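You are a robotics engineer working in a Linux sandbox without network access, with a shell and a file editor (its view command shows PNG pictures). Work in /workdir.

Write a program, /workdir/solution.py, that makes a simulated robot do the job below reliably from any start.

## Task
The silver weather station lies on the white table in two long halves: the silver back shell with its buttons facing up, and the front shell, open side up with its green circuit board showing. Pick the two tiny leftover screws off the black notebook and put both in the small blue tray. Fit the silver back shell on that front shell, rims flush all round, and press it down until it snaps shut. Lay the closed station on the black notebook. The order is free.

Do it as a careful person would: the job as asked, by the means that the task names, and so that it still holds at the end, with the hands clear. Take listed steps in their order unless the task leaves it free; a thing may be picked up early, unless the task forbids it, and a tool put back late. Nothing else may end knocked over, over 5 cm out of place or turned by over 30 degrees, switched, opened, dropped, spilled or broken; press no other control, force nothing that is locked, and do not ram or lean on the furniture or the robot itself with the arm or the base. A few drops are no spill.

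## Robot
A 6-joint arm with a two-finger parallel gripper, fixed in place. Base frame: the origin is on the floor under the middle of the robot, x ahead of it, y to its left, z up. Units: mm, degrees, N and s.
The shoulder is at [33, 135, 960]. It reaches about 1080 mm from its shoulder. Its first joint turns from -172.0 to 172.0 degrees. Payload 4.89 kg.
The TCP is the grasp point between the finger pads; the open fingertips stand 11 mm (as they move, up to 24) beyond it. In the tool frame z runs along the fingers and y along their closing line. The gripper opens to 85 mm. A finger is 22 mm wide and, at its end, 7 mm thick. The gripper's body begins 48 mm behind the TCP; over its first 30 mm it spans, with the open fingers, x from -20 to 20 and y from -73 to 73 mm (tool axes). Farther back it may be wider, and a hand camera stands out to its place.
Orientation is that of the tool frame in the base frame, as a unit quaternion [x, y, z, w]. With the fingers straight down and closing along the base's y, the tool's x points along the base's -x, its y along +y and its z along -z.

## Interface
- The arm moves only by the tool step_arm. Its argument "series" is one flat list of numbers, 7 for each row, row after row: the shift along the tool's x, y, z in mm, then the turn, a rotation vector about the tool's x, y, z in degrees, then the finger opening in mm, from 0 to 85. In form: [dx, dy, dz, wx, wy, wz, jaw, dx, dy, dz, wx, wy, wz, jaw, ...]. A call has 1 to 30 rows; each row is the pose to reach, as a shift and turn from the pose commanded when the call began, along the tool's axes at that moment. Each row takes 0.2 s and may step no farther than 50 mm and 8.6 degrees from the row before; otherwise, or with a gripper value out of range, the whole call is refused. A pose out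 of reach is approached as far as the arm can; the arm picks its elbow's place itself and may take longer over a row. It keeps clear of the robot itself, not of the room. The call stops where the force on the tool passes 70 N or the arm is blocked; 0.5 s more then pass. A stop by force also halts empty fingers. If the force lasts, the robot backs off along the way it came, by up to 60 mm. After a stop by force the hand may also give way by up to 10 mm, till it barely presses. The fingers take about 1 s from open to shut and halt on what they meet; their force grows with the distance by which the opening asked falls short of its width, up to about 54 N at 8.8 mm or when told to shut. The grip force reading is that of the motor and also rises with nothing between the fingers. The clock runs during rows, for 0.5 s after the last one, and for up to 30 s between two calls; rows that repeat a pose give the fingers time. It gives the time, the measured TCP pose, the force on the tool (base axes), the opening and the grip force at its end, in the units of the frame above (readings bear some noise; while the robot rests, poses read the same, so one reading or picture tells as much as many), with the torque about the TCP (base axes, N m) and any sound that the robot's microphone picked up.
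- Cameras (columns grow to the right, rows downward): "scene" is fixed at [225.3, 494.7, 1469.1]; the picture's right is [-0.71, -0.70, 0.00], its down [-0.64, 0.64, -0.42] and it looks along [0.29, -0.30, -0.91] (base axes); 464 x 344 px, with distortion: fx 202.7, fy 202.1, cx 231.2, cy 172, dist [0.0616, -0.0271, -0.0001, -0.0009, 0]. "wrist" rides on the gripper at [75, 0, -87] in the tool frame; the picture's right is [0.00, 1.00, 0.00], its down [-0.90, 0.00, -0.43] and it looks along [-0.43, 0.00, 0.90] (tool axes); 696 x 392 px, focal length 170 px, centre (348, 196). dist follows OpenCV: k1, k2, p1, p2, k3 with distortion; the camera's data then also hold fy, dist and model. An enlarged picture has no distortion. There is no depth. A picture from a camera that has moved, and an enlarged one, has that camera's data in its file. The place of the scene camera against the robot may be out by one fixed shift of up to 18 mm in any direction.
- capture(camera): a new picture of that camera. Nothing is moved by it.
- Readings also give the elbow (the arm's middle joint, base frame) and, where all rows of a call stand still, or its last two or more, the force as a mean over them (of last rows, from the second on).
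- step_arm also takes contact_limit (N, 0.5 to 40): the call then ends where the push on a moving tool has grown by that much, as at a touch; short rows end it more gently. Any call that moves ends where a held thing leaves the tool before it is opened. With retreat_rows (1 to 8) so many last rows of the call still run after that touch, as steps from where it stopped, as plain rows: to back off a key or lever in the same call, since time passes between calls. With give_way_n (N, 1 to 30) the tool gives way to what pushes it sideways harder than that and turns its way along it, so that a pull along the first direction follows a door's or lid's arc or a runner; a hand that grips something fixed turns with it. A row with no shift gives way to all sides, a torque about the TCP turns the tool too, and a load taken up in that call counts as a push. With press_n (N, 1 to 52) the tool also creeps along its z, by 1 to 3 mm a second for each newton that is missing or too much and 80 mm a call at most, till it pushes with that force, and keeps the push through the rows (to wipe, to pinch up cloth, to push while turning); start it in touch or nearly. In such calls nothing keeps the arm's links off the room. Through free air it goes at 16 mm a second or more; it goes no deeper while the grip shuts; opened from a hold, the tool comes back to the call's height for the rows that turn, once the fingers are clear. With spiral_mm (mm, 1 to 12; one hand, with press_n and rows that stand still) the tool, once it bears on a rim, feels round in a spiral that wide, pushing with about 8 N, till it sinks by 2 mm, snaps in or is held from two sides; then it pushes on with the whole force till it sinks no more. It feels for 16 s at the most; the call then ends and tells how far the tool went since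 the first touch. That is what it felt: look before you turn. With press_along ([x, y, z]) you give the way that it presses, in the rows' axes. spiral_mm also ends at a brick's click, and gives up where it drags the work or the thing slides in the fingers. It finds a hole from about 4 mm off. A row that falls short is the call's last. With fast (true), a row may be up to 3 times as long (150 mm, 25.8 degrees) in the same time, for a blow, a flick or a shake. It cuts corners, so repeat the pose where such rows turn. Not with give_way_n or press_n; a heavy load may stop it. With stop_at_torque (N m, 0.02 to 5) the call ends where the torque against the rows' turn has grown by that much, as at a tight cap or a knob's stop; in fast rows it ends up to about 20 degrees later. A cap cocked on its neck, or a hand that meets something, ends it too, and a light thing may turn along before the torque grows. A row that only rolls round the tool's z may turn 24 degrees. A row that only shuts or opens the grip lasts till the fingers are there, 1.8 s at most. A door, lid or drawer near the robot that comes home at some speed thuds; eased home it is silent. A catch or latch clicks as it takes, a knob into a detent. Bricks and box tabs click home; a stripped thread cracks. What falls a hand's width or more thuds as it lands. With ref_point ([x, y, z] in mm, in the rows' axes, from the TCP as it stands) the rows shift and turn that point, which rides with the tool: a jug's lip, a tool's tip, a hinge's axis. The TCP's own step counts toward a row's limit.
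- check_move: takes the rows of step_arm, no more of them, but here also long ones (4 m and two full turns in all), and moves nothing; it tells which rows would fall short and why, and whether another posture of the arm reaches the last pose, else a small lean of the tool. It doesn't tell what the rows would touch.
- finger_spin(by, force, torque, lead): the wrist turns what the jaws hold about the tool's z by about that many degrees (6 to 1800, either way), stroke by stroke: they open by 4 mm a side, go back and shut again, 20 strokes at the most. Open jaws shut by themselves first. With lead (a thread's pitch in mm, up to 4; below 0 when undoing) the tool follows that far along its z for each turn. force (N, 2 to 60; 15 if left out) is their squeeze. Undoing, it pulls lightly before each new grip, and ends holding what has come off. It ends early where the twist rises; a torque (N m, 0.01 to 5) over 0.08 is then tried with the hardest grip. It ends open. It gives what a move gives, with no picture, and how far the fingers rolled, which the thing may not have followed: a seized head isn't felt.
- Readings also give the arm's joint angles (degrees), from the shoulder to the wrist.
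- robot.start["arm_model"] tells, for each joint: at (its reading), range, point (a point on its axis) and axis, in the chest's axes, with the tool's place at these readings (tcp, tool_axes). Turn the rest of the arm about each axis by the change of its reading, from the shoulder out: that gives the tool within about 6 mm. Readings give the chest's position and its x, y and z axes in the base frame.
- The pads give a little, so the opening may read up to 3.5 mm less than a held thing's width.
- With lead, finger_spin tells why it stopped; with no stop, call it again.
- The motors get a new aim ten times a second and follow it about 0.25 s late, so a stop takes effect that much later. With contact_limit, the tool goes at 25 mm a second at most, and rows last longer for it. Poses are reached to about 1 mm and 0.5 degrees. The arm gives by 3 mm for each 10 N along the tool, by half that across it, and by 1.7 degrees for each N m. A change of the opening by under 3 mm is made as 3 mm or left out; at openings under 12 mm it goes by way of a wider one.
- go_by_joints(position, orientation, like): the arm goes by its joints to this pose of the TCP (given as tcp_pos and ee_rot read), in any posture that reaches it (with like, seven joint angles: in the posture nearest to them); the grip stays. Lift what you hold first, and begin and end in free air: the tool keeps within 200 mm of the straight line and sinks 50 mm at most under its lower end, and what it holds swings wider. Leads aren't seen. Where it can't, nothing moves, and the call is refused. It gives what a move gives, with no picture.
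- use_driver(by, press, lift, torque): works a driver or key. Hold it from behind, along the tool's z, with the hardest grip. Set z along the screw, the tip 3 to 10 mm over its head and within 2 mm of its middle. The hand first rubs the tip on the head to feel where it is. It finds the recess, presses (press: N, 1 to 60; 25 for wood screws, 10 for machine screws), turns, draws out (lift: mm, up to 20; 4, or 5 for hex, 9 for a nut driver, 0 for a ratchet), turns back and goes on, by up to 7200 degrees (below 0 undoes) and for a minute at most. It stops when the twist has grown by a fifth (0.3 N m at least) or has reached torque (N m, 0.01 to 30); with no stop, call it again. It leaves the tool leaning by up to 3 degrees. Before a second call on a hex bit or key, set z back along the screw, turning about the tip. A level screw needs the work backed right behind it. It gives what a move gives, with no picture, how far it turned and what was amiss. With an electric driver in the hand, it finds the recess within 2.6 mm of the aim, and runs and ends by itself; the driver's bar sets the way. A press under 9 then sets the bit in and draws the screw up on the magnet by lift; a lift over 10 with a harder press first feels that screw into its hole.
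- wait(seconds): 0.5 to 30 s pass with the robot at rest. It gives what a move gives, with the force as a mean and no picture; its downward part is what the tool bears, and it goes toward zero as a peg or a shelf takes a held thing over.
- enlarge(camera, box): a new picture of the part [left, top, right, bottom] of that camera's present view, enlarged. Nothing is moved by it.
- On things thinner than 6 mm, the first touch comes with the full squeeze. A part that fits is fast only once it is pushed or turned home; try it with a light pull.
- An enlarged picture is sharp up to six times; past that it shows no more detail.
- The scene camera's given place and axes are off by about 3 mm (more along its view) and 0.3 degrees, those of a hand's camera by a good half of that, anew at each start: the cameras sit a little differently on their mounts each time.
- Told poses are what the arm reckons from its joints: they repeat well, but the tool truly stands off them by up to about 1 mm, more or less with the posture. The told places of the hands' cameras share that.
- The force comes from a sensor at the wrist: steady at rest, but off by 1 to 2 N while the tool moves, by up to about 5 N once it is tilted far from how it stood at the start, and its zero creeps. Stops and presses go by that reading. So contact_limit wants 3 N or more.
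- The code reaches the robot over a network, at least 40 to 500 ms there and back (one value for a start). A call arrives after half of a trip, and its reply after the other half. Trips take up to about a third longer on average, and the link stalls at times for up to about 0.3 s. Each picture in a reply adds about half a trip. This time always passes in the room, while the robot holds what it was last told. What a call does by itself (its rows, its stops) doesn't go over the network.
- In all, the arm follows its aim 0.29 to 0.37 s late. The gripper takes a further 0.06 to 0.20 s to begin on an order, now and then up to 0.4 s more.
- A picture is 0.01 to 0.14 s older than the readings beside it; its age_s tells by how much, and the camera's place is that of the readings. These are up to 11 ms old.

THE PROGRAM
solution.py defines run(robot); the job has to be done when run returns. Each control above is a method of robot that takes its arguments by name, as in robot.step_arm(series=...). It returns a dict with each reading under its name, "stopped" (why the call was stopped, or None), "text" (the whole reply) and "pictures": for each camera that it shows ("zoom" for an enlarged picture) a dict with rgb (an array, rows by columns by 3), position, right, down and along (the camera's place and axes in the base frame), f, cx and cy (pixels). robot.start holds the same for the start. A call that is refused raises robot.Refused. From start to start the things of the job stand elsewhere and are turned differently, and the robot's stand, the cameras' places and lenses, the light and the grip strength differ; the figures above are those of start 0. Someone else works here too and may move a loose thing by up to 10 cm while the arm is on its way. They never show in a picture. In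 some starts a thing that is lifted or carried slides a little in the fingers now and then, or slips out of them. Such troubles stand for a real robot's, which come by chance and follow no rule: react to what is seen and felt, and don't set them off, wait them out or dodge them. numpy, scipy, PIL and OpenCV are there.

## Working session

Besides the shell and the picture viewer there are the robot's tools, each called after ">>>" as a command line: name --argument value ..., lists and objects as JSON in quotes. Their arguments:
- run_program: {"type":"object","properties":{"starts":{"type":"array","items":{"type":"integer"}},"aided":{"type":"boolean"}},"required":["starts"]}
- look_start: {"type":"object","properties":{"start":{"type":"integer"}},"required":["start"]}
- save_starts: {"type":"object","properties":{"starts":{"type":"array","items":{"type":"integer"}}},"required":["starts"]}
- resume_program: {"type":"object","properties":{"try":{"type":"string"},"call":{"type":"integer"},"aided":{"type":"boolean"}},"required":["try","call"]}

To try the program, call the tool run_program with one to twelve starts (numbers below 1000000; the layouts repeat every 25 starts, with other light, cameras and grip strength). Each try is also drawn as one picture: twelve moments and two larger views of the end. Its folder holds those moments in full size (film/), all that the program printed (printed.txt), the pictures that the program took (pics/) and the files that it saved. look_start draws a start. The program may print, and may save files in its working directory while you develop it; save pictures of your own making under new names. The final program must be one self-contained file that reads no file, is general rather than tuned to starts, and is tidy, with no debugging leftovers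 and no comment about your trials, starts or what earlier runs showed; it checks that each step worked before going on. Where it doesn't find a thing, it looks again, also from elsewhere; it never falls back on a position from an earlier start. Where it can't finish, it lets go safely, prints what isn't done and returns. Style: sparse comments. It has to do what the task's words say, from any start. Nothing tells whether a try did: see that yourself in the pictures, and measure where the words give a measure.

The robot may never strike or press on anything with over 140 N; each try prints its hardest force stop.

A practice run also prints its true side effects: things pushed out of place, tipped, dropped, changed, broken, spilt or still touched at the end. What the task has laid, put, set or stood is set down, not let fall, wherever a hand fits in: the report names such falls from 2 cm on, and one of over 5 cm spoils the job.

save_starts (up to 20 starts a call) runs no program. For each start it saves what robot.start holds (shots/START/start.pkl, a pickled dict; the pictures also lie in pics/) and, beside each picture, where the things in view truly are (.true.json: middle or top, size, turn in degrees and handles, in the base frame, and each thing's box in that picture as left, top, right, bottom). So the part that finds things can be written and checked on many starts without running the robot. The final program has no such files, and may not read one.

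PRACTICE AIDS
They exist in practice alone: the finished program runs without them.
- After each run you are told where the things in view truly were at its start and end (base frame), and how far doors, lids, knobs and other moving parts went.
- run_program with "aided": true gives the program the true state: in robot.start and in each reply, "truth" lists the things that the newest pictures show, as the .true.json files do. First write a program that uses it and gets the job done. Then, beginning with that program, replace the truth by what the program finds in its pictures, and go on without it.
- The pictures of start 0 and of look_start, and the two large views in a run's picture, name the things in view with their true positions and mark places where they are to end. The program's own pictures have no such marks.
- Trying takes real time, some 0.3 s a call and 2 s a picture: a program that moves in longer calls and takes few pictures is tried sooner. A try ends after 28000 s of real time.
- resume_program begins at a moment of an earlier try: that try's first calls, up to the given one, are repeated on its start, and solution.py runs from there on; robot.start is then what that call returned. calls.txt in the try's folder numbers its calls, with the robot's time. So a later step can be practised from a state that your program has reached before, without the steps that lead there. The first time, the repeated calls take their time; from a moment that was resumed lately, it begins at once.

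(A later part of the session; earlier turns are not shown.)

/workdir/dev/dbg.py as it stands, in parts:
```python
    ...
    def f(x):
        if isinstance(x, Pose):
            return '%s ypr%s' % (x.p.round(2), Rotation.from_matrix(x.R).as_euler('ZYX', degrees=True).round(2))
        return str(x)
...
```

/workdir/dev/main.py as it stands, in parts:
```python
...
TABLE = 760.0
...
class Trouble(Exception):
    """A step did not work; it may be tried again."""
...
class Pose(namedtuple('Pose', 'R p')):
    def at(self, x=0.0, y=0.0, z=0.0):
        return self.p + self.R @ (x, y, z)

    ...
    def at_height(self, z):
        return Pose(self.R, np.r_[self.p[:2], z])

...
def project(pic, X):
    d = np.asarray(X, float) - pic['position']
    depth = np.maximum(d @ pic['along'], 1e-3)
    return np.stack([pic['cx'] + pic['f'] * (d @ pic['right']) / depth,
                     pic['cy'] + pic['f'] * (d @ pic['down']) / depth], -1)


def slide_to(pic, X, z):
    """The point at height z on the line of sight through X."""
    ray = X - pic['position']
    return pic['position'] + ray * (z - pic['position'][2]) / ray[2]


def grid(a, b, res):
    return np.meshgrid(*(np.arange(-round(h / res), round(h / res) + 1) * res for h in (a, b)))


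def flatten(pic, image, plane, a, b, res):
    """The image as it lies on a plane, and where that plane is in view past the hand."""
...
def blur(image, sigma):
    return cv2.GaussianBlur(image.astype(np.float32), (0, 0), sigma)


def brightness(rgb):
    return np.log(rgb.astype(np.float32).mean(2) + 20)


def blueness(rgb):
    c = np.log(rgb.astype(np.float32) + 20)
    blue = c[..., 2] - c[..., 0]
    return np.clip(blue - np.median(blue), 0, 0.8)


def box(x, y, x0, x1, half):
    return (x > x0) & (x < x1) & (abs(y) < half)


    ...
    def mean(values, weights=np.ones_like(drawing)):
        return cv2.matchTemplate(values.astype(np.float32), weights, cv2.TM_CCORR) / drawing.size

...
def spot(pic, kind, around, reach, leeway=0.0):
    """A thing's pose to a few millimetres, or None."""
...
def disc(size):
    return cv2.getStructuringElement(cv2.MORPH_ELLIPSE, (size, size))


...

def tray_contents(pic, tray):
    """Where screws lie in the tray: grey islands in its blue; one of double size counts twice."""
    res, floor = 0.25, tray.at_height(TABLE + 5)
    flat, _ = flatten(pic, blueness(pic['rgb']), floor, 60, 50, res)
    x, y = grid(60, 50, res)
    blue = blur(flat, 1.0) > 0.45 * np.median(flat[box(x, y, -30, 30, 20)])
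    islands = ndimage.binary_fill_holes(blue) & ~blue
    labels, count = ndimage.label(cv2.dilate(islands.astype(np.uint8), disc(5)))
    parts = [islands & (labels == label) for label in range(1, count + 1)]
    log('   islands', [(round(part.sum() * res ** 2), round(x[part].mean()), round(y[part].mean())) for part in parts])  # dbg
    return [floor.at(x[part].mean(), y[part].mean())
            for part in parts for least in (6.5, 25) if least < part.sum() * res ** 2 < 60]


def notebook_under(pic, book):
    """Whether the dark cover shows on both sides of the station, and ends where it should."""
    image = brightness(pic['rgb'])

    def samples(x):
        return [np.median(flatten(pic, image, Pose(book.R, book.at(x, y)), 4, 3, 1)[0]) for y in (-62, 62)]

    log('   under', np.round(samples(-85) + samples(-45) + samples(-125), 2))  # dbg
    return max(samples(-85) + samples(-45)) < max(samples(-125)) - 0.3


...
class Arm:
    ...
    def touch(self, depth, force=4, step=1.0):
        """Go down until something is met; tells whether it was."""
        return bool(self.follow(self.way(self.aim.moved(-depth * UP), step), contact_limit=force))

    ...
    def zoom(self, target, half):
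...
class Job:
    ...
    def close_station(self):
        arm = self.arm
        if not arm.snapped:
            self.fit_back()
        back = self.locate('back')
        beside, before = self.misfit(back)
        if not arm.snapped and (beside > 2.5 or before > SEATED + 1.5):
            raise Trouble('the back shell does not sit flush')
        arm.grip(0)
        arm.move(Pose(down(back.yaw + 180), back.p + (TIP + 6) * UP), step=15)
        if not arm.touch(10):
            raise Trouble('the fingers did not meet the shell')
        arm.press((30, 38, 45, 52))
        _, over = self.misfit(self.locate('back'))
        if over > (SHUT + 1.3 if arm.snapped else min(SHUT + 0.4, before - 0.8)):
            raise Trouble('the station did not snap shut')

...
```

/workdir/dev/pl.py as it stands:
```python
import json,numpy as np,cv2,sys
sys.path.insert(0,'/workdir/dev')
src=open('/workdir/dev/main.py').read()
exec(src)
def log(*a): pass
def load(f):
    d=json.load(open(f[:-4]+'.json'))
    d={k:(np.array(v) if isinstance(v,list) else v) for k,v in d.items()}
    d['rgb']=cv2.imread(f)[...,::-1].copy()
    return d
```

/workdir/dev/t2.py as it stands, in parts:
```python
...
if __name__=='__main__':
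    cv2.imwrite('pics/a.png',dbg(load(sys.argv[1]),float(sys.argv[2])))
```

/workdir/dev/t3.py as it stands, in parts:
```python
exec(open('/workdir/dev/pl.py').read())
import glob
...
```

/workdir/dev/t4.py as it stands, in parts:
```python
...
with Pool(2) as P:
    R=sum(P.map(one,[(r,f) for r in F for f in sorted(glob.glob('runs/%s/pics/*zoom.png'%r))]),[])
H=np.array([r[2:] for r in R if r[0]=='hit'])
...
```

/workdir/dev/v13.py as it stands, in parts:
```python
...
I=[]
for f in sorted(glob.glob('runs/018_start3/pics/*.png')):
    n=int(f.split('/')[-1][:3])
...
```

>>> run_program --starts '[20,215,222,206]' --aided true

```text
start 20: the program ran to its end; ended at 748 s after 695 calls; force stops 0; side effects: none; picture: runs/033_start20/film.png
truly, at the start (base frame, mm): screw tray middle [614.0, 732.0, 769.0], turned -147.0 degrees; silver weather station middle [530.0, 530.0, 767.0], turned -45.0 degrees; notebook middle [714.0, 318.0, 766.0], turned 45.0 degrees; silver station back shell middle [318.0, 743.0, 770.0], turned -45.0 degrees; silver station battery cover middle [268.0, 793.0, 779.0], turned -45.0 degrees
truly, at the end (base frame, mm): screw tray middle [614.0, 732.0, 769.0], turned -147.0 degrees; silver weather station middle [713.0, 318.0, 780.0], turned -45.0 degrees; notebook middle [714.0, 318.0, 766.0], turned 45.0 degrees; silver station back shell middle [713.0, 318.0, 794.0], turned -45.0 degrees; silver station unit button middle [749.0, 290.0, 802.0], slid to -0.0 (shut 0.0, open 1.0); silver station hour button middle [741.0, 282.0, 802.0], slid to -0.0 (shut 0.0, open 1.0); silver station channel button middle [758.0, 299.0, 802.0], slid to -0.0 (shut 0.0, open 1.0); silver station alarm button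 middle [732.0, 273.0, 802.0], slid to -0.0 (shut 0.0, open 1.0); silver station battery cover middle [663.0, 368.0, 804.0], turned -45.0 degrees; stand cord middle [830.0, 536.0, 765.0]; charger second slot spring middle [930.0, 509.0, 783.0], slid to -0.0 (shut 0.0, open 2.0); charger start button middle [996.0, 451.0, 788.0], slid to -0.0 (shut 0.0, open 1.0); charger first slot spring middle [948.0, 530.0, 783.0], slid to -0.0 (shut 0.0, open 2.0); battery charger middle [979.0, 484.0, 773.0], turned -41.0 degrees; stand adapter plug middle [1155.0, 231.0, 890.0], turned -135.0 degrees
truly, parts that move: silver station alarm button slides from 0 (shut) to 1 (open) mm: -0 at the start, -0 to -0 on the way, -0 at the end; silver station hour button slides from 0 (shut) to 1 (open) mm: -0 at the start, -0 to -0 on the way, -0 at the end; silver station talk button slides from 0 (shut) to 1 (open) mm: -0 at the start, -0 to -0 on the way, -0 at the end; tester button slides from 0 (shut) to 1 (open) mm: -0 at the start, -0 to -0 on the way, -0 at the end; battery tester slot spring slides from 0 (shut) to 2 (open) mm: -0 at the start, -0 to -0 on the way, -0 at the end; silver station channel button slides from 0 (shut) to 1 (open) mm: -0 at the start, -0 to -0 on the way, -0 at the end; silver station unit button slides from 0 (shut) to 1 (open) mm: -0 at the start, -0 to -0 on the way, -0 at the end; sensor send button slides from 0 (shut) to 1 (open) mm: -0 at the start, -0 to -0 on the way, -0 at the end
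close_station: the front shell is not where it was
close_station True
clear_screws: the tray is not where it was
clear_screws: stopped in row 7: the held thing left the tool; the commanded pose is now the measured one
clear_screws: a screw is not in the tray
clear_screws True
lay_station True

start 215: the program ran to its end; ended at 455 s after 312 calls; force stops 1, the hardest at 70 N; side effects: none; picture: runs/033_start215/film.png
truly, at the start (base frame, mm): screw tray middle [730.0, 553.0, 768.0], turned -86.0 degrees; silver weather station middle [530.0, 531.0, 767.0], turned -45.0 degrees; notebook middle [714.0, 318.0, 766.0], turned 45.0 degrees
truly, at the end (base frame, mm): screw tray middle [730.0, 553.0, 768.0], turned -86.0 degrees; case screw middle [734.0, 542.0, 765.0], turned 139.0 degrees; silver weather station middle [716.0, 317.0, 780.0], turned -45.0 degrees; notebook middle [715.0, 318.0, 766.0], turned 45.0 degrees; silver station back shell middle [716.0, 317.0, 794.0], turned -45.0 degrees; silver station hour button middle [744.0, 281.0, 802.0], slid to -0.0 (shut 0.0, open 1.0); silver station unit button middle [752.0, 289.0, 802.0], slid to -0.0 (shut 0.0, open 1.0); silver station alarm button middle [735.0, 272.0, 802.0], slid to -0.0 (shut 0.0, open 1.0); silver station channel button middle [761.0, 297.0, 802.0], slid to -0.0 (shut 0.0, open 1.0); silver station battery cover middle [666.0, 367.0, 804.0], turned -45.0 degrees; stand cord middle [829.0, 536.0, 765.0]; charger second slot spring middle [930.0, 510.0, 783.0], slid to -0.0 (shut 0.0, open 2.0); charger start button middle [996.0, 452.0, 788.0], slid to -0.0 (shut 0.0, open 1.0); charger first slot spring middle [947.0, 530.0, 783.0], slid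 to -0.0 (shut 0.0, open 2.0); battery charger middle [979.0, 485.0, 773.0], turned -41.0 degrees; stand adapter plug middle [1155.0, 232.0, 890.0], turned -135.0 degrees
truly, parts that move: silver station alarm button slides from 0 (shut) to 1 (open) mm: -0 at the start, -0 to -0 on the way, -0 at the end; silver station talk button slides from 0 (shut) to 1 (open) mm: -0 at the start, -0 to -0 on the way, -0 at the end; tester button slides from 0 (shut) to 1 (open) mm: -0 at the start, -0 to -0 on the way, -0 at the end; silver station hour button slides from 0 (shut) to 1 (open) mm: -0 at the start, -0 to -0 on the way, -0 at the end; silver station unit button slides from 0 (shut) to 1 (open) mm: -0 at the start, -0 to -0 on the way, -0 at the end; silver station channel button slides from 0 (shut) to 1 (open) mm: -0 at the start, -0 to -0 on the way, -0 at the end; charger start button slides from 0 (shut) to 1 (open) mm: -0 at the start, -0 to -0 on the way, -0 at the end; grey station talk button slides from 0 (shut) to 1 (open) mm: -0 at the start, -0 to -0 on the way, -0 at the end
close_station: the front shell is not where it was
close_station True
clear_screws: the tray is not where it was
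clear_screws True
lay_station True

start 222: the program ran to its end; ended at 573 s after 439 calls; force stops 0; side effects: none; picture: runs/033_start222/film.png
truly, at the start (base frame, mm): screw tray middle [636.0, 791.0, 769.0], turned -137.0 degrees; silver weather station middle [565.0, 566.0, 767.0], turned -45.0 degrees; notebook middle [749.0, 354.0, 766.0], turned 45.0 degrees
truly, at the end (base frame, mm): screw tray middle [640.0, 800.0, 770.0], turned -143.0 degrees; silver weather station middle [749.0, 354.0, 780.0], turned -45.0 degrees; notebook middle [749.0, 354.0, 766.0], turned 45.0 degrees; silver station back shell middle [749.0, 354.0, 794.0], turned -45.0 degrees; silver station unit button middle [785.0, 327.0, 802.0], slid to -0.0 (shut 0.0, open 1.0); silver station hour button middle [777.0, 318.0, 802.0], slid to -0.0 (shut 0.0, open 1.0); silver station channel button middle [794.0, 335.0, 802.0], slid to -0.0 (shut 0.0, open 1.0); silver station alarm button middle [768.0, 310.0, 802.0], slid to -0.0 (shut 0.0, open 1.0); silver station battery cover middle [699.0, 405.0, 804.0], turned -45.0 degrees; stand cord middle [864.0, 571.0, 765.0]; charger second slot spring middle [965.0, 545.0, 783.0], slid to -0.0 (shut 0.0, open 2.0); charger start button middle [1031.0, 487.0, 788.0], slid to -0.0 (shut 0.0, open 1.0); charger first slot spring middle [983.0, 566.0, 783.0], slid to -0.0 (shut 0.0, open 2.0); battery charger middle [1014.0, 520.0, 773.0], turned -41.0 degrees; stand adapter plug middle [1190.0, 267.0, 890.0], turned -135.0 degrees
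truly, parts that move: silver station alarm button slides from 0 (shut) to 1 (open) mm: -0 at the start, -0 to -0 on the way, -0 at the end; silver station hour button slides from 0 (shut) to 1 (open) mm: -0 at the start, -0 to -0 on the way, -0 at the end; silver station unit button slides from 0 (shut) to 1 (open) mm: -0 at the start, -0 to -0 on the way, -0 at the end; silver station channel button slides from 0 (shut) to 1 (open) mm: -0 at the start, -0 to -0 on the way, -0 at the end; silver station talk button slides from 0 (shut) to 1 (open) mm: -0 at the start, -0 to -0 on the way, -0 at the end; tester button slides from 0 (shut) to 1 (open) mm: -0 at the start, -0 to -0 on the way, -0 at the end; sensor channel switch slides from 0 (shut) to 16 (open) mm: 0 at the start, 0 to 0 on the way, 0 at the end; charger first slot spring slides from 0 (shut) to 2 (open) mm: -0 at the start, -0 to -0 on the way, -0 at the end
close_station: the front shell is not where it was
close_station: the fingers did not meet the shell
close_station: the fingers did not meet the shell
close_station True
clear_screws True
lay_station: the notebook is not where it was
lay_station True

start 206: the program ran to its end; ended at 561 s after 391 calls; force stops 0; side effects: none; picture: runs/033_start206/film.png
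truly, at the start (base frame, mm): screw tray middle [555.0, 777.0, 768.0], turned 55.0 degrees; silver weather station middle [566.0, 566.0, 767.0], turned -45.0 degrees; notebook middle [750.0, 354.0, 766.0], turned 45.0 degrees
truly, at the end (base frame, mm): screw tray middle [567.0, 773.0, 768.0], turned 62.0 degrees; silver weather station middle [751.0, 356.0, 780.0], turned -45.0 degrees; notebook middle [750.0, 354.0, 766.0], turned 45.0 degrees; silver station back shell middle [751.0, 356.0, 794.0], turned -45.0 degrees; silver station unit button middle [787.0, 328.0, 802.0], slid to -0.0 (shut 0.0, open 1.0); silver station hour button middle [778.0, 320.0, 802.0], slid to -0.0 (shut 0.0, open 1.0); silver station channel button middle [795.0, 337.0, 802.0], slid to -0.0 (shut 0.0, open 1.0); silver station alarm button middle [770.0, 311.0, 802.0], slid to -0.0 (shut 0.0, open 1.0); silver station battery cover middle [701.0, 407.0, 804.0], turned -45.0 degrees; stand cord middle [865.0, 571.0, 765.0]; charger second slot spring middle [965.0, 545.0, 783.0], slid to -0.0 (shut 0.0, open 2.0); charger start button middle [1031.0, 487.0, 788.0], slid to -0.0 (shut 0.0, open 1.0); charger first slot spring middle [983.0, 565.0, 783.0], slid to -0.0 (shut 0.0, open 2.0); battery charger middle [1015.0, 520.0, 773.0], turned -41.0 degrees; stand adapter plug middle [1190.0, 267.0, 890.0], turned -135.0 degrees; sponge middle [1131.0, 573.0, 776.0]
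truly, parts that move: silver station alarm button slides from 0 (shut) to 1 (open) mm: -0 at the start, -0 to -0 on the way, -0 at the end; silver station hour button slides from 0 (shut) to 1 (open) mm: -0 at the start, -0 to -0 on the way, -0 at the end; silver station talk button slides from 0 (shut) to 1 (open) mm: -0 at the start, -0 to -0 on the way, -0 at the end; tester button slides from 0 (shut) to 1 (open) mm: -0 at the start, -0 to -0 on the way, -0 at the end; silver station unit button slides from 0 (shut) to 1 (open) mm: -0 at the start, -0 to -0 on the way, -0 at the end; silver station channel button slides from 0 (shut) to 1 (open) mm: -0 at the start, -0 to -0 on the way, -0 at the end; charger first slot spring slides from 0 (shut) to 2 (open) mm: -0 at the start, -0 to -0 on the way, -0 at the end; charger start button slides from 0 (shut) to 1 (open) mm: -0 at the start, -0 to -0 on the way, -0 at the end
close_station: the front shell is not where it was
close_station True
clear_screws: the tray is not where it was
clear_screws: the tray is not where it was
clear_screws: stopped in row 1: the held thing left the tool; the commanded pose is now the measured one
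clear_screws: the tray is not where it was
clear_screws False
lay_station True
```

```bash
cd /workdir && grep -nE "STEP|misfit|fit back|contact_limit': [45]|press_n|FAKE" runs/033_start222/log.txt | sed -n 1,50p | cut -c1-170; echo; grep -nE "FAKE|spot tray|passed|STEP|MISS|left the|stray|islands" runs/033_start215/log.txt | cut -c1-190
```

```text
1:STEP close_station
21:   fit back 9 9 0.25 [354.33 779.61 783.17] ypr[-44.87   0.12  -0.93]
25:FAKE front [-31.  63.   0.]
27:   fit back 6 6 0.28 [355.24 780.57 808.76] ypr[-44.77   0.18  -0.98]
31:     > 65.5 [349.2, 784.1, 783.4] [0.4, 0.1, 1.0] 72.3 59.1 {'contact_limit': 4} stopped in row 17: the force on the tool changed by as much as was asked; the commande
34:STEP close_station
47:   fit back 9 9 0.25 [355.18 780.21 783.17] ypr[-45.24   0.11  -0.92]
52:   fit back 6 6 0.33 [355.99 780.51 809.54] ypr[-45.18   0.25  -0.98]
58:   fit back 6 6 0.29 [567.09 567.78 803.04] ypr[-4.468e+01 -1.000e-02  2.000e-02]
60:   misfit [[-0.25, 0.45, 27.81], [-0.25, 1.2, 27.84]]
62:   fit back 6 6 0.30 [567.03 566.88 801.86] ypr[-4.467e+01 -4.000e-02  2.000e-02]
64:   misfit [[0.35, -0.25, 26.58], [0.34, 0.54, 26.72]]
66:     > 127.8 [559.6, 572.2, 795.7] [0.0, 0.3, 0.6] 72.3 59.2 {'contact_limit': 5} stopped in row 9: the force on the tool changed by as much as was asked; the commande
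67:   fit back 6 6 0.50 [566.53 567.18 795.61] ypr[-45.13   0.16   0.09]
69:   misfit [[-0.22, 0.5, 20.71], [-0.22, -0.47, 20.09]]
72:   fit back 9 9 0.23 [566.27 567.22 795.72] ypr[-45.17   0.13   0.24]
73:   misfit [[-0.44, 0.41, 20.76], [-0.44, -0.7, 20.26]]
76:     > 142.8 [566.0, 567.7, 816.6] [-0.2, -0.1, 2.4] 0.0 39.1 {'contact_limit': 4}   
78:STEP close_station
80:   fit back 9 9 0.28 [566.25 567.22 795.78] ypr[-45.16   0.16   0.25]
85:   fit back 6 6 0.32 [567.03 567.75 808.87] ypr[-44.99   0.23   0.21]
91:   fit back 6 6 0.33 [567.42 568.27 803.65] ypr[-45.    -0.53  -0.07]
93:   misfit [[-0.2, 0.39, 27.43], [-0.21, -0.03, 29.45]]
95:   fit back 6 6 0.40 [567.63 568.24 800.89] ypr[-44.49   0.2    0.  ]
97:   misfit [[-0.03, -0.47, 26.06], [-0.04, 1.07, 25.3]]
99:     > 174.1 [561.3, 572.9, 796.4] [-0.6, 0.0, 0.3] 72.3 59.1 {'contact_limit': 5} stopped in row 10: the force on the tool changed by as much as was asked; the comman
100:   fit back 6 6 0.41 [567.96 567.81 795.7 ] ypr[-45.01   0.19   0.13]
102:   misfit [[0.51, 0.47, 20.85], [0.51, -0.01, 20.13]]
105:   fit back 9 9 0.31 [567.77 568.09 795.82] ypr[-44.98   0.18   0.24]
106:   misfit [[0.17, 0.48, 20.96], [0.17, 0.13, 20.26]]
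109:     > 189.2 [567.1, 567.8, 816.5] [-0.3, 0.0, 2.3] 0.0 49.5 {'contact_limit': 4}   
111:STEP close_station
113:   fit back 9 9 0.32 [567.7  568.12 795.74] ypr[-44.98   0.1    0.26]
118:   fit back 6 6 0.31 [567.87 568.34 809.07] ypr[-44.91   0.24   0.12]
124:   fit back 6 6 0.35 [568.21 568.22 803.54] ypr[-44.87  -0.15  -0.19]
126:   misfit [[0.09, -0.25, 28.04], [0.09, -0.26, 28.61]]
128:   fit back 6 6 0.35 [568.03 568.18 801.24] ypr[-44.9   -0.11  -0.17]
130:   misfit [[-0.01, -0.34, 25.81], [-0.01, -0.47, 26.24]]
132:     > 219.7 [561.6, 574.4, 796.2] [-0.1, -0.4, -0.1] 72.3 59.0 {'contact_limit': 5} stopped in row 6: the force on the tool changed by as much as was asked; the comm
133:   fit back 6 6 0.43 [568.12 568.93 795.64] ypr[-44.93   0.18   0.19]
135:   misfit [[-0.47, 0.31, 20.77], [-0.47, 0.08, 20.08]]
138:   fit back 9 9 0.25 [568.08 569.38 795.6 ] ypr[-44.9    0.2    0.24]
139:   misfit [[-0.82, 0.56, 20.78], [-0.82, 0.41, 20.01]]
142:     > 235.0 [568.4, 568.8, 816.1] [-0.3, 0.3, 1.2] 0.0 46.4 {'contact_limit': 4} stopped in row 10: the force on the tool changed by as much as was asked; the comman
143:     > 237.6 [568.8, 569.0, 815.8] [-6.3, -5.8, 30.0] 0.0 48.8 {'press_n': 30}   
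144:     > 240.2 [568.8, 568.9, 815.1] [-8.2, -7.3, 38.0] 0.0 48.4 {'press_n': 38}  snap 
147:   fit back 9 9 0.26 [568.75 569.73 794.52] ypr[-44.91   0.18   0.23]
148:   misfit [[-0.6, 1.28, 19.66], [-0.6, 1.13, 18.97]]
149:STEP clear_screws
204:FAKE tray [42. 80.  0.]

1:STEP close_station
7:   spot tray [0.05, 0.05, 0.04, 0.04] None
12:   spot tray [0.85, 0.77, 0.74, 0.69] [730.8  553.47 770.  ] ypr[94.  0.  0.]
24:FAKE back [ 47. -64.   0.]
39:FAKE front [99. 11.  0.]
48:STEP close_station
98:STEP clear_screws
102:   spot tray [0.91, 0.75, 0.7, 0.63] [730.8  553.47 770.  ] ypr[94.  0.  0.]
104:   spot tray [0.93, 0.75, 0.7, 0.63] [730.8  553.47 770.  ] ypr[94.  0.  0.]
105:   islands [(4, 36, -26), (25, 35, 26)]
149:FAKE tray [ 12. -65.   0.]
152:   spot tray [0.26, 0.26, 0.25, 0.23] None
156:STEP clear_screws
159:   spot tray [0.91, 0.75, 0.71, 0.62] [730.95 554.05 770.  ] ypr[94.  0.  0.]
161:   spot tray [0.94, 0.75, 0.7, 0.64] [730.95 554.05 770.  ] ypr[94.  0.  0.]
162:   islands [(4, 36, -26), (24, 35, 26)]
204:     > 235.7 [667.4, 317.0, 804.3] [0.1, -0.3, 0.3] 0.0 44.1 {} stopped in row 3: the held thing left the tool; the commanded pose is now the measured one  
205:MISS
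217:     > 250.0 [669.5, 316.3, 804.2] [0.0, 0.2, -0.2] 0.0 44.0 {} stopped in row 3: the held thing left the tool; the commanded pose is now the measured one  
218:MISS
238:     > 266.6 [673.6, 319.2, 800.3] [0.8, -1.0, 3.4] 0.0 44.3 {} stopped in row 3: the force on the tool passed its limit at 70 N (the readings are from after the stop); the commanded pos
239:MISS
253:MISS
281:stray search [675. 320. 762.]
303:FAKE tray [47. 25.  0.]
306:   spot tray [0.95, 0.77, 0.74, 0.64] [731.99 554.15 770.  ] ypr[94.  0.  0.]
308:   spot tray [0.66, 0.57, 0.56, 0.53] [728.32 550.82 770.  ] ypr[98.  0.  0.]
315:   spot tray [0.92, 0.75, 0.71, 0.62] [731.   554.08 770.  ] ypr[94.  0.  0.]
317:   spot tray [0.93, 0.75, 0.7, 0.63] [731.07 553.08 770.  ] ypr[94.  0.  0.]
318:   islands [(4, 37, -25), (9, -12, -2), (24, 35, 26)]
345:STEP lay_station
```

```bash
cd /workdir && grep -nE "FAKE|passed|STEP|MISS|left the|stray|islands|screw \[|pinch" runs/033_start20/log.txt | cut -c1-150 | sed -n 4,120p
```

```text
36:STEP close_station
85:STEP clear_screws
92:   islands [(1, 36, 28), (7, -37, 28)]
131:   pinch 0 0 0
136:   screw [758.28 312.03 774.5 ] ypr[-120.01    0.      0.  ]
137:   pinch 0 0 0
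144:FAKE tray [ 15. -34.   0.]
160:   islands [(11, -9, -1), (6, -38, 29), (1, 36, 29), (0, -31, 29)]
191:   pinch 0 0 0
196:   screw [666.71 319.15 774.5 ] ypr[-120.    0.    0.]
197:   pinch 0 0 0
204:FAKE tray [-82.  35.   0.]
213:STEP clear_screws
219:   islands [(12, -9, -2), (1, 36, 28), (5, -38, 28), (0, -32, 28)]
260:stray search [544. 773. 762.]
270:   pinch 0 0 0
274:   screw [545.3  774.54 761.5 ] ypr[-123.06    0.      0.  ]
275:   pinch 0 0 0
280:     > 371.3 [544.8, 774.7, 787.3] [0.2, 0.9, 1.5] 0.0 42.8 {} stopped in row 2: the held thing left the tool; the commanded pose is now the measu
282:MISS
283:   pinch 0 0 0
287:   screw [544.34 775.59 761.5 ] ypr[-119.24    0.      0.  ]
288:   pinch 0 0 0
294:     > 390.8 [544.3, 776.5, 791.4] [-0.1, 0.6, 0.1] 0.0 42.4 {} stopped in row 3: the held thing left the tool; the commanded pose is now the meas
295:MISS
296:   pinch 0 0 0
300:   screw [544.68 777.43 761.5 ] ypr[-120.87    0.      0.  ]
301:   pinch 0 0 0
306:     > 406.7 [544.1, 777.3, 786.8] [-0.2, 0.8, 2.1] 0.0 38.0 {} stopped in row 1: the held thing left the tool; the commanded pose is now the meas
308:MISS
309:   pinch 0 0 0
315:   screw [548.98 775.93 761.5 ] ypr[-102.05    0.      0.  ]
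316:   pinch 0 0 0
322:   screw [548.91 776.15 761.5 ] ypr[-103.02    0.      0.  ]
323:   pinch 0 0 0
330:FAKE tray [16. 49.  0.]
332:     > 440.3 [637.9, 786.3, 812.4] [-1.0, 2.0, 0.6] 0.0 42.1 {} stopped in row 7: the held thing left the tool; the commanded pose is now the meas
334:STEP clear_screws
340:   islands [(12, -9, -1), (5, -38, 28), (0, -24, 28), (1, 35, 30)]
379:stray search [638. 786. 762.]
396:   pinch 0 0 13
402:   screw [588.77 807.76 761.5 ] ypr[-140.91    0.      0.  ]
403:stray search [543. 670. 762.]
410:stray search [785. 667. 762.]
412:stray search [691. 550. 762.]
416:stray search [596. 434. 762.]
428:stray search [838. 430. 762.]
430:stray search [744. 314. 762.]
437:stray search [649. 197. 762.]
462:STEP clear_screws
468:   islands [(11, -9, -1), (7, -37, 29), (1, 36, 29)]
498:STEP lay_station
```

```bash
cd /workdir && cat > dev/t5.py <<'EOF'
exec(open('/workdir/dev/pl.py').read())
import glob,re
T=[]
for r in ('033_start215','033_start20','033_start222','033_start206','031_start15','031_start24'):
    fs=[f for f in sorted(glob.glob('runs/%s/pics/*zoom.png'%r)) if 640<json.load(open(f[:-4]+'.json'))['f']<670]
    im=cv2.imread(fs[-1]); cv2.putText(im,r,(5,20),0,0.7,(0,0,255),2); T.append(im)
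cv2.imwrite('pics/a.png',np.vstack([np.hstack(T[i:i+3]) for i in (0,3)]))
EOF
python3 dev/t5.py
```

```text
(no output)
```

View /workdir/pics/a.png

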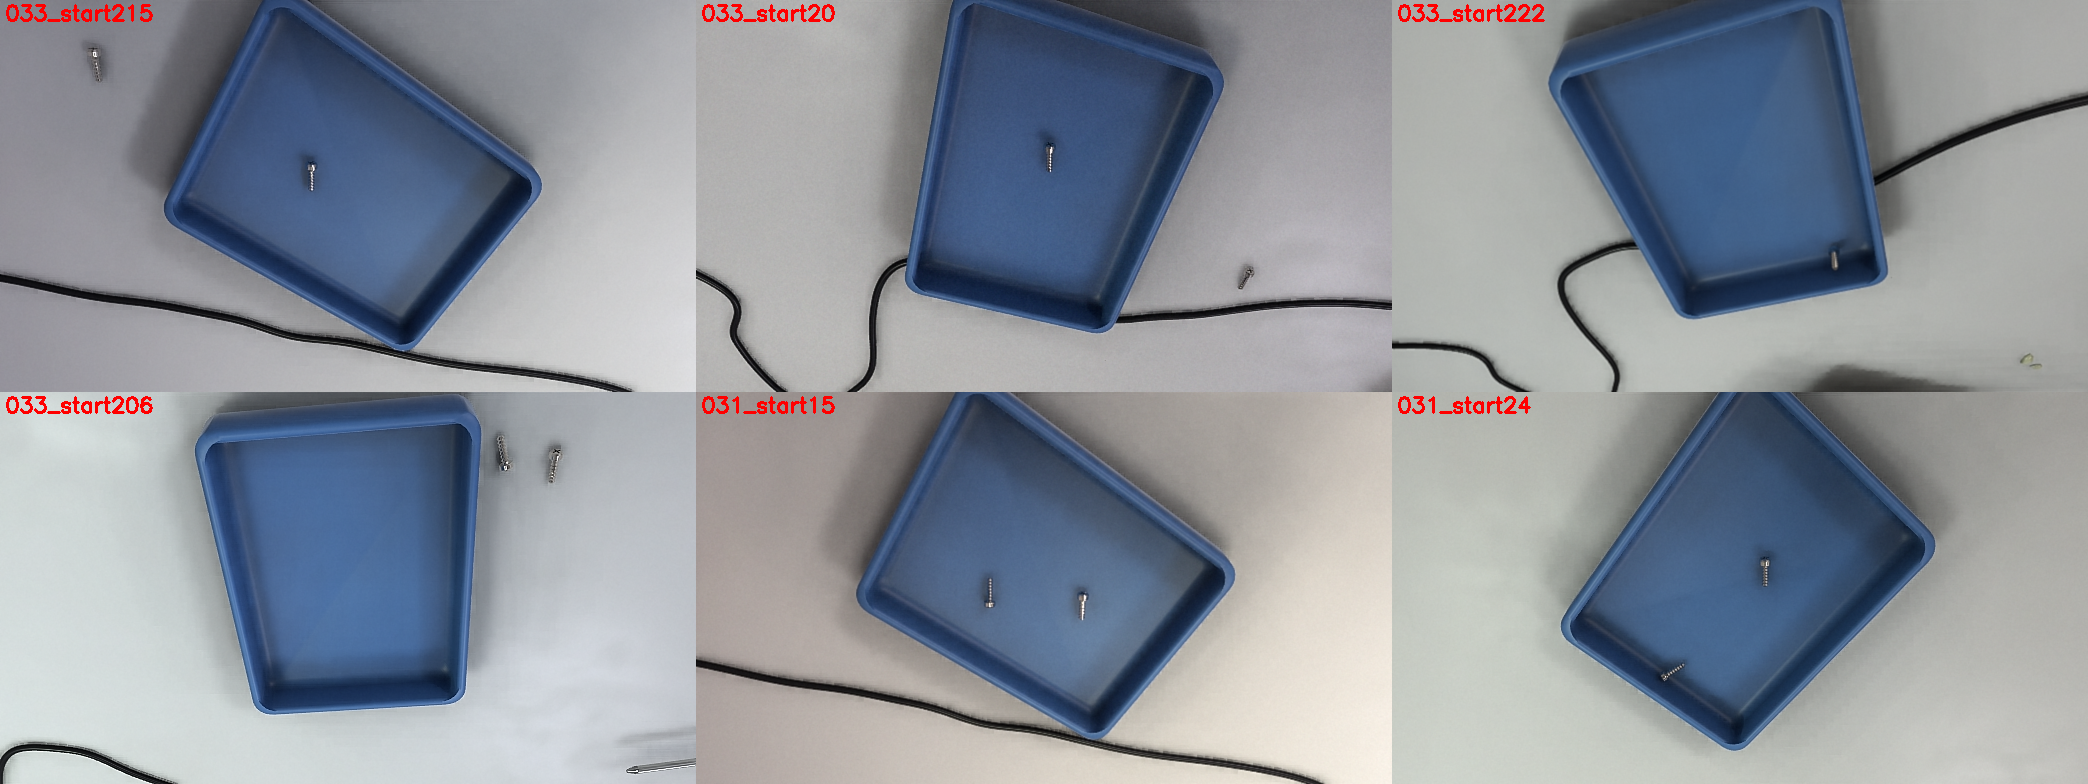

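```bash
cd /workdir && python3 - <<'EOF'
s=open('dev/main.py').read()
old=s[s.index("def tray_contents(pic, tray):"):s.index("def notebook_under(")]
new='''def tray_contents(pic, tray):
    """Where screws lie in the tray: small light patches in its blue; one of double size counts twice."""
    res, floor = 0.25, tray.at_height(TABLE + 5)
    blue, _ = flatten(pic, blueness(pic['rgb']), floor, 60, 50, res)
    red, _ = flatten(pic, brightness(pic['rgb'][..., :1]), floor, 60, 50, res)
    x, y = grid(60, 50, res)
    inside = ndimage.binary_fill_holes(blur(blue, 1) > 0.3 * np.median(blue[box(x, y, -30, 30, 20)]))
    light = cv2.morphologyEx(blur(red, 1.5), cv2.MORPH_TOPHAT, disc(25))
    labels, count = ndimage.label((light > 0.15) & (cv2.erode(np.uint8(inside), disc(9)) > 0))
    parts = [labels == label for label in range(1, count + 1)]
    parts = [part & (light > 0.4 * light[part].max()) for part in parts if light[part].max() > 0.3]
    log('   islands', [(round(part.sum() * res ** 2), round(float(light[part].max()), 2), round(x[part].mean()), round(y[part].mean())) for part in parts])  # dbg
    return [floor.at(x[part].mean(), y[part].mean())
            for part in parts for least in (3, 22) if least < part.sum() * res ** 2 < 50]


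'''
s=s.replace(old,new)
s=s.replace("if not arm.touch(10):\n            raise Trouble('the fingers did not meet","if not arm.touch(16):\n            raise Trouble('the fingers did not meet")
open('dev/main.py','w').write(s)
EOF
cat > dev/t5.py <<'EOF'
exec(open('/workdir/dev/pl.py').read())
import glob,re
out=[]
def log(*a): out.append(a)
for d in sorted(glob.glob('runs/02[23]*')+glob.glob('runs/03[13]*')):
    fs=sorted(glob.glob(d+'/pics/*.png')); line=d[5:].ljust(13)
    for i,f in enumerate(fs):
        if 'zoom' in f and 640<json.load(open(f[:-4]+'.json'))['f']<670 and 'wrist' in fs[i-1]:
            w=load(fs[i-1]); pic=load(f)
            c=slide_to(pic,pic['position']+pic['along'],TABLE+10)
            uv=[pic['rgb'].shape[1]/2,pic['rgb'].shape[0]/2]
            ray=pic['f']*pic['along']+(uv[0]-pic['cx'])*pic['right']+(uv[1]-pic['cy'])*pic['down']
            tray=spot(w,'tray',slide_to(pic,pic['position']+ray,TABLE+10),40)
            if tray is None: continue
            out.clear(); n=len(tray_contents(pic,tray)); line+=' | %d %s'%(n,str(out[0][1]).replace(' ','').replace('),(',' ').strip('[]()'))
    print(line)
EOF
python3 dev/t5.py
```

```text
022_start3   
022_start4   
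022_start6   
022_start7   
022_start8   
022_start9   
023_start10   | 4 12,0.62,2,-38 64,0.35,-45,-13 8,0.31,38,-24 12,0.76,50,-14 9,0.37,37,29 1,0.31,-46,50 | 5 13,0.61,3,-39 65,0.35,-44,-14 8,0.35,38,-25 11,0.79,50,-15 10,0.56,-5,-1 7,0.38,37,30 1,0.3,-48,50 | 6 14,0.62,4,-39 105,0.34,-47,4 8,0.36,38,-25 12,0.78,50,-16 9,0.59,-5,-1 7,0.55,19,0 9,0.37,37,29 1,0.32,-47,50
023_start11   | 4 4,0.37,-39,-28 20,0.31,39,-19 31,0.33,-32,32 | 5 4,0.39,-39,-28 22,0.36,39,-20 11,0.75,-16,-4 42,0.37,-28,32 | 6 5,0.38,-39,-29 18,0.32,39,-20 11,0.85,9,-7 11,0.81,-16,-4 28,0.36,-35,32
023_start12   | 2 39,0.36,-42,19 | 3 160,0.35,-6,-28 7,0.57,-10,4 25,0.43,-39,28 | 4 159,0.36,-8,-28 9,0.54,15,-4 9,0.6,-9,4 27,0.42,-39,28
023_start13   | 2 5,0.42,-39,-29 14,0.31,39,-23 | 3 5,0.42,-39,-29 16,0.31,39,-23 8,0.83,-10,2 | 4 5,0.42,-40,-28 16,0.33,39,-22 9,0.92,12,0 8,0.81,-10,3
023_start14   | 4 4,0.35,-40,-29 6,0.3,39,-26 37,0.31,-27,32 | 5 4,0.35,-40,-29 7,0.3,39,-25 7,0.6,-17,0 36,0.31,-29,33 | 4 4,0.34,-40,-28 6,0.31,39,-25 9,0.59,-17,-1 11,0.83,12,2 94,0.34,2,33
023_start15   | 2 26,0.78,41,-37 | 3 29,0.75,41,-37 4,0.72,-13,-4 | 3 29,0.74,41,-37 4,0.68,-13,-4 | 3 29,0.79,41,-37 4,0.69,-14,-4 | 3 29,0.79,41,-38 4,0.64,-14,-5
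023_start16   | 2 14,0.66,45,-31 5,0.37,38,-29 | 3 13,0.67,45,-31 4,0.39,38,-29 6,1.07,-8,3 | 4 14,0.66,46,-31 4,0.34,38,-29 6,0.82,14,-3 7,1.05,-8,3
023_start17   | 5 24,0.5,17,-35 19,0.31,-35,-29 4,0.33,39,-29 8,0.63,47,34 | 6 44,0.44,15,-34 33,0.31,-28,-29 3,0.33,39,-28 6,0.64,47,34 | 6 10,0.42,43,-34 35,0.32,-27,-29 4,0.31,39,-29 13,0.87,-12,2 6,0.69,48,34 | 6 9,0.47,43,-35 36,0.3,-26,-29 4,0.35,39,-29 13,0.9,-12,2 7,0.65,47,34 | 4 9,0.5,42,-34 4,0.33,39,-28 13,0.88,-12,2 7,0.63,47,34 | 6 18,0.51,23,-35 32,0.33,-30,-29 4,0.36,39,-29 13,0.89,-12,2 10,0.55,48,33
031_start15   | 2 27,0.75,41,-37 | 3 28,0.79,41,-37 4,0.63,-11,-14 | 4 26,0.74,41,-37 3,0.66,-10,-16 8,0.64,14,0
031_start17   | 6 25,0.47,25,-34 29,0.34,-32,-29 5,0.35,38,-28 6,0.63,47,34 | 7 27,0.49,20,-35 34,0.32,-29,-30 3,0.3,39,-29 11,0.93,-14,3 6,0.67,47,33 | 8 39,0.45,14,-35 32,0.3,-29,-30 4,0.35,39,-29 13,0.8,12,-1 12,0.84,-14,3 8,0.56,47,33
031_start19   | 3 15,0.7,-36,-39 9,0.52,-46,-34 4,0.31,-39,-29 | 5 15,0.71,-36,-39 9,0.53,-45,-34 5,0.34,-39,-29 11,0.66,-12,1 3,0.3,-38,29 | 5 15,0.66,-36,-38 8,0.53,-46,-34 5,0.33,-39,-29 10,0.7,12,0 11,0.7,-12,1
031_start20  
031_start21   | 2 3,0.3,-40,-29 30,0.32,31,30 117,0.36,17,37 | 2 12,0.8,-23,-7 60,0.34,36,34 109,0.34,17,37 4,0.33,60,44 | 4 13,0.74,-23,-6 8,0.83,10,2 35,0.33,30,30 106,0.37,22,38
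031_start22   | 6 16,0.59,23,-35 12,0.45,-42,-33 22,0.52,-44,28 6,0.48,35,29 11,0.79,26,37 | 7 15,0.58,23,-36 13,0.47,-42,-33 4,0.6,-6,9 23,0.5,-44,28 6,0.49,35,29 12,0.8,26,37 | 7 15,0.6,24,-36 13,0.46,-40,-33 4,0.59,-5,9 23,0.49,-43,28 7,0.51,35,29 11,0.79,27,37 | 8 16,0.58,23,-35 12,0.44,-42,-32 10,0.82,29,4 4,0.56,-6,10 24,0.47,-44,29 6,0.49,34,30 11,0.77,26,38
031_start23   | 1 6,0.36,-40,-30 | 2 5,0.34,-40,-29 3,0.31,39,-29 5,1.01,-12,1 | 3 5,0.36,-40,-29 4,0.98,-13,1 4,1.12,11,2
031_start24   | 1 98,0.34,-50,-39 176,0.38,-11,-36 5,0.36,-41,27 | 2 66,0.33,-50,-40 170,0.33,-9,-36 10,0.88,38,1 5,0.33,-41,27 | 3 85,0.36,-50,-40 172,0.37,-10,-36 9,0.92,38,1 8,0.82,-8,2 5,0.34,-41,27
033_start20   | 7 13,0.96,39,-36 27,0.33,-44,26 47,0.35,-16,28 6,0.41,36,28 10,0.88,43,36 | 9 13,0.91,40,-35 19,0.34,-54,-14 7,0.78,-9,-2 27,0.31,-44,26 7,0.4,36,28 47,0.35,-16,28 11,0.86,43,37 | 8 12,0.94,39,-35 27,0.36,-54,-12 9,0.77,-9,-1 28,0.34,-44,26 7,0.42,36,29 52,0.33,-17,28 10,0.86,43,37 | 10 12,0.9,39,-35 30,0.34,-54,-15 9,0.78,-10,-1 31,0.34,-44,26 7,0.41,35,29 48,0.33,-18,29 10,0.85,43,37 | 10 12,0.93,39,-36 24,0.3,-54,-14 6,0.83,-10,-2 28,0.33,-45,26 6,0.43,36,28 40,0.35,-22,28 10,0.87,43,36
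033_start206  | 5 26,0.36,-42,-29 4,0.38,38,-30 19,0.33,-42,28 6,0.43,36,30 | 5 26,0.36,-41,-30 4,0.4,38,-30 19,0.33,-42,27 6,0.43,36,30 | 5 28,0.37,-41,-29 4,0.37,38,-29 18,0.31,-42,27 5,0.44,36,30 | 5 28,0.37,-42,-29 4,0.36,38,-29 17,0.33,-42,27 5,0.44,36,30
033_start215  | 4 27,0.94,41,-37 97,0.31,-44,-2 3,0.3,-40,-27 18,0.48,-41,42 | 3 24,0.93,41,-37 91,0.33,-44,-1 3,0.3,-40,-27 13,0.39,-40,43 | 4 25,0.95,41,-37 91,0.31,-44,-3 7,0.77,-13,-2 18,0.49,-41,42
033_start222  | 6 16,0.53,23,-36 19,0.42,-44,-32 31,0.34,-46,28 7,0.48,35,30 12,0.7,26,38 | 7 16,0.56,23,-36 19,0.41,-44,-32 11,0.76,-16,5 31,0.35,-46,28 7,0.49,34,30 12,0.69,26,38 | 4 15,0.51,14,-36 17,1.3,39,20 55,0.36,-42,28 7,0.45,35,29 11,0.65,6,38 | 6 11,0.52,12,-39 30,0.44,-46,-26 14,1.38,38,20 6,0.35,34,31 13,0.47,8,35
```

```bash
cd /workdir && cat > dev/t6.py <<'EOF'
exec(open('/workdir/dev/pl.py').read())
import glob,re,pickle,os
if not os.path.exists('dev/trays.pkl'):
    D=[]
    for d in sorted(glob.glob('runs/02[23]*')+glob.glob('runs/03[13]*')):
        fs=sorted(glob.glob(d+'/pics/*.png'))
        for i,f in enumerate(fs):
            if 'zoom' in f and 640<json.load(open(f[:-4]+'.json'))['f']<670 and 'wrist' in fs[i-1]:
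                w=load(fs[i-1]); pic=load(f)
                ray=pic['f']*pic['along']+(348-pic['cx'])*pic['right']+(196-pic['cy'])*pic['down']
                tray=spot(w,'tray',slide_to(pic,pic['position']+ray,TABLE+10),40)
                if tray is not None: D.append((f,tuple(tray)))
    pickle.dump(D,open('dev/trays.pkl','wb'))
D=pickle.load(open('dev/trays.pkl','rb'))
rows=[]
for f,t in D:
    pic=load(f); tray=Pose(*t)
    res, floor = 0.25, tray.at_height(TABLE + 5)
    flat, _ = flatten(pic, blueness(pic['rgb']), floor, 60, 50, res)
    red, _ = flatten(pic, brightness(pic['rgb'][..., :1]), floor, 60, 50, res)
    x, y = grid(60, 50, res)
    blue = blur(flat, 1.0) > 0.5 * np.median(flat[box(x, y, -30, 30, 20)])
    islands = ndimage.binary_fill_holes(blue) & ~blue
    labels, count = ndimage.label(cv2.dilate(islands.astype(np.uint8), disc(5)))
    r=blur(red,0.7)
    th=cv2.morphologyEx(r,cv2.MORPH_TOPHAT,disc(13))
    dog=abs(r-blur(red,2.5))
    for l in range(1,count+1):
        part=islands&(labels==l)
        a=part.sum()*res**2
        if a<3: continue
        X,Y=x[part].mean(),y[part].mean()
        rows.append((abs(X)>32 and abs(Y)>23 or abs(Y)>26,a,th[part].max(),dog[part].mean(),np.percentile(dog[part],90),X,Y,f[5:]))
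for c in (False,True):
    R=np.array([r[1:5] for r in rows if r[0]==c]); print('corner' if c else 'inner',len(R)); print(np.percentile(R,[0,5,50,95,100],axis=0).round(3))
for r in rows:
    if not r[0] and (r[4]<0.12 or r[1]>22): print(np.round(r[1:7],2),r[7])
EOF
python3 dev/t6.py
```

```text
inner 57
[[ 9.125  0.323  0.068  0.099]
 [10.1    0.681  0.097  0.203]
 [12.75   1.004  0.166  0.322]
 [19.012  1.25   0.208  0.454]
 [21.938  1.438  0.245  0.476]]
corner 24
[[3.3120e+00 3.5000e-02 1.6000e-02 4.5000e-02]
 [3.4030e+00 4.6000e-02 1.6000e-02 4.8000e-02]
 [1.0875e+01 1.4500e-01 4.7000e-02 7.2000e-02]
 [4.8628e+01 3.0800e-01 8.0000e-02 1.0700e-01]
 [4.9750e+01 3.2200e-01 8.3000e-02 1.0800e-01]]
[ 10.31   0.32   0.07   0.1   38.62 -22.94] 023_start13/pics/191_zoom.png
```

```bash
cd /workdir && python3 - <<'EOF'
s=open('dev/main.py').read()
old=s[s.index("def tray_contents(pic, tray):"):s.index("def notebook_under(")]
new='''def tray_contents(pic, tray):
    """Where screws lie in the tray: glinting grey islands in its blue; one of double size counts twice."""
    res, floor = 0.25, tray.at_height(TABLE + 5)
    flat, _ = flatten(pic, blueness(pic['rgb']), floor, 60, 50, res)
    red, _ = flatten(pic, brightness(pic['rgb'][..., :1]), floor, 60, 50, res)
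    x, y = grid(60, 50, res)
    blue = blur(flat, 1.0) > 0.5 * np.median(flat[box(x, y, -30, 30, 20)])
    glint = cv2.morphologyEx(blur(red, 0.7), cv2.MORPH_TOPHAT, disc(13)) > 0.45
    islands = ndimage.binary_fill_holes(blue) & ~blue
    labels, count = ndimage.label(cv2.dilate(np.uint8(islands), disc(5)))
    parts = [part for label in range(1, count + 1) if glint[part := islands & (labels == label)].any()]
    log('   islands', [(round(part.sum() * res ** 2), round(x[part].mean()), round(y[part].mean())) for part in parts])  # dbg
    return [floor.at(x[part].mean(), y[part].mean())
            for part in parts for least in (4, 28) if least < part.sum() * res ** 2 < 60]


'''
s=s.replace(old,new)
open('dev/main.py','w').write(s)
EOF
python3 dev/t5.py | cut -c1-200; sed -n '204,330p' runs/033_start222/log.txt | grep -vE "blob|spot note|find" | cut -c1-150 | grep -A16 FAKE | tail -42
```

```text
022_start3   
022_start4   
022_start6   
022_start7   
022_start8   
022_start9   
023_start10   | 0  | 1 13,-5,-1 | 2 12,-5,-1 12,19,0
023_start11   | 0  | 1 13,-16,-4 | 2 14,9,-7 14,-16,-4
023_start12   | 0  | 1 12,-9,4 | 2 13,16,-4 13,-9,3
023_start13   | 0  | 1 12,-10,2 | 2 13,12,0 11,-10,3
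023_start14   | 0  | 1 13,-17,-1 | 2 14,-17,-1 15,12,2
023_start15   | 0  | 1 10,-12,-5 | 1 11,-11,-5 | 1 10,-12,-5 | 1 10,-12,-5
023_start16   | 0  | 1 11,-8,3 | 2 13,15,-3 11,-7,3
023_start17   | 0  | 0  | 1 16,-11,2 | 1 16,-12,2 | 1 16,-12,2 | 1 17,-12,2
031_start15   | 0  | 1 11,-11,-13 | 2 9,-11,-14 14,14,-1
031_start17   | 0  | 1 15,-14,3 | 2 17,12,-1 15,-14,3
031_start19   | 0  | 1 15,-12,1 | 2 16,11,0 14,-12,1
031_start20  
031_start21   | 0  | 1 22,-24,-6 | 2 21,-23,-6 12,10,2
031_start22   | 0  | 1 12,-4,9 | 1 12,-3,9 | 2 13,29,4 12,-4,10
031_start23   | 0  | 1 12,-11,2 | 2 11,-12,2 14,13,2
031_start24   | 0  | 1 12,37,1 | 2 13,37,1 13,-7,3
033_start20   | 0  | 1 11,-9,-2 | 1 13,-9,-2 | 1 13,-10,-2 | 1 12,-10,-2
033_start206  | 0  | 0  | 0  | 0 
033_start215  | 0  | 0  | 1 9,-12,-2
033_start222  | 0  | 1 15,-16,5 | 1 20,38,20 | 1 19,38,20
FAKE tray [42. 80.  0.]
     > 293.4 [793.3, 349.9, 810.0] [-0.3, -0.2, -0.5] 3.3 54.2 {}   
     > 298.4 [707.4, 689.8, 810.2] [-1.2, 0.2, -0.3] 3.3 54.2 {}   
     > 301.8 [665.6, 859.0, 810.9] [-1.7, 0.3, 0.5] 3.3 53.8 {}   
   spot tray [0.79, 0.72, 0.69, 0.6] [655.79 807.88 770.  ] ypr[135.   0.   0.]
     > 307.0 [641.2, 791.0, 811.9] [-1.5, 0.5, 0.0] 3.3 54.4 {}   
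   spot tray [0.73, 0.66, 0.67, 0.64] [631.86 794.13 770.  ] ypr[46.  0.  0.]
     > 311.2 [619.1, 779.7, 811.8] [-0.5, 0.7, 0.3] 3.3 54.3 {}   
   spot tray [0.72, 0.69, 0.69, 0.67] [627.04 783.09 770.  ] ypr[133.   0.   0.]
     > 316.3 [619.2, 780.7, 791.8] [-1.4, 0.3, 0.9] 3.3 53.9 {'contact_limit': 3} stopped in row 17: the force on the tool changed by as much as was a
     > 317.5 [619.5, 780.5, 792.8] [-1.2, 0.3, -0.3] 3.3 53.6 {}   
     > 319.3 [619.5, 780.6, 792.8] [-1.0, 0.2, -0.3] 14.1 0.1 {}   
     > 321.6 [619.3, 780.4, 854.9] [-1.0, 0.2, -0.3] 14.1 0.0 {}   
     > 324.2 [608.3, 765.2, 951.9] [-1.0, 0.4, -0.1] 85.2 0.1 {}   
   spot tray [0.93, 0.79, 0.77, 0.65] [636.87 796.   770.  ] ypr[43.  0.  0.]
     > 328.5 [624.4, 780.0, 885.4] [-2.0, 0.3, 0.3] 85.2 0.0 {}   
   spot tray [0.88, 0.75, 0.73, 0.66] [639.84 798.69 770.  ] ypr[43.  0.  0.]
--
FAKE tray [ 82. -23.   0.]
     > 365.8 [698.7, 356.1, 809.6] [0.4, 0.0, -0.1] 3.3 53.8 {}   
     > 368.8 [753.4, 520.3, 808.3] [0.0, -0.6, 0.2] 3.3 54.0 {}   
     > 373.2 [722.0, 772.6, 809.2] [-1.6, 0.3, 0.5] 3.3 53.9 {}   
   spot tray [0.75, 0.65, 0.63, 0.65] [647.92 825.17 770.  ] ypr[136.   0.   0.]
     > 378.7 [648.4, 821.7, 809.5] [-1.3, 0.4, 0.7] 3.3 53.5 {}   
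   spot tray [0.72, 0.7, 0.69, 0.68] [660.92 816.71 770.  ] ypr[133.   0.   0.]
     > 383.4 [648.5, 821.0, 792.8] [-1.8, 0.3, 1.9] 3.3 54.1 {'contact_limit': 3} stopped in row 14: the force on the tool changed by as much as was a
     > 384.6 [648.6, 821.1, 794.2] [-2.1, 0.6, 1.3] 3.3 54.3 {}   
     > 386.4 [648.6, 821.0, 794.3] [-2.2, 0.8, 1.0] 14.1 0.1 {}   
     > 388.6 [648.6, 821.3, 855.1] [-2.2, 0.6, 0.3] 14.1 0.0 {}   
     > 391.6 [606.2, 770.8, 942.4] [-1.3, 1.0, 0.2] 85.2 0.1 {}   
   spot tray [0.92, 0.79, 0.76, 0.66] [642.6  805.32 770.  ] ypr[38.  0.  0.]
     > 396.0 [631.0, 789.3, 884.7] [-1.4, 0.5, 0.5] 85.2 0.1 {}   
   spot tray [0.88, 0.76, 0.72, 0.66] [644.35 807.96 770.  ] ypr[38.  0.  0.]
   islands [(19, 39, 20)]
     > 401.4 [626.2, 800.7, 884.8] [-1.2, 0.4, 0.8] 85.2 0.1 {}   
```

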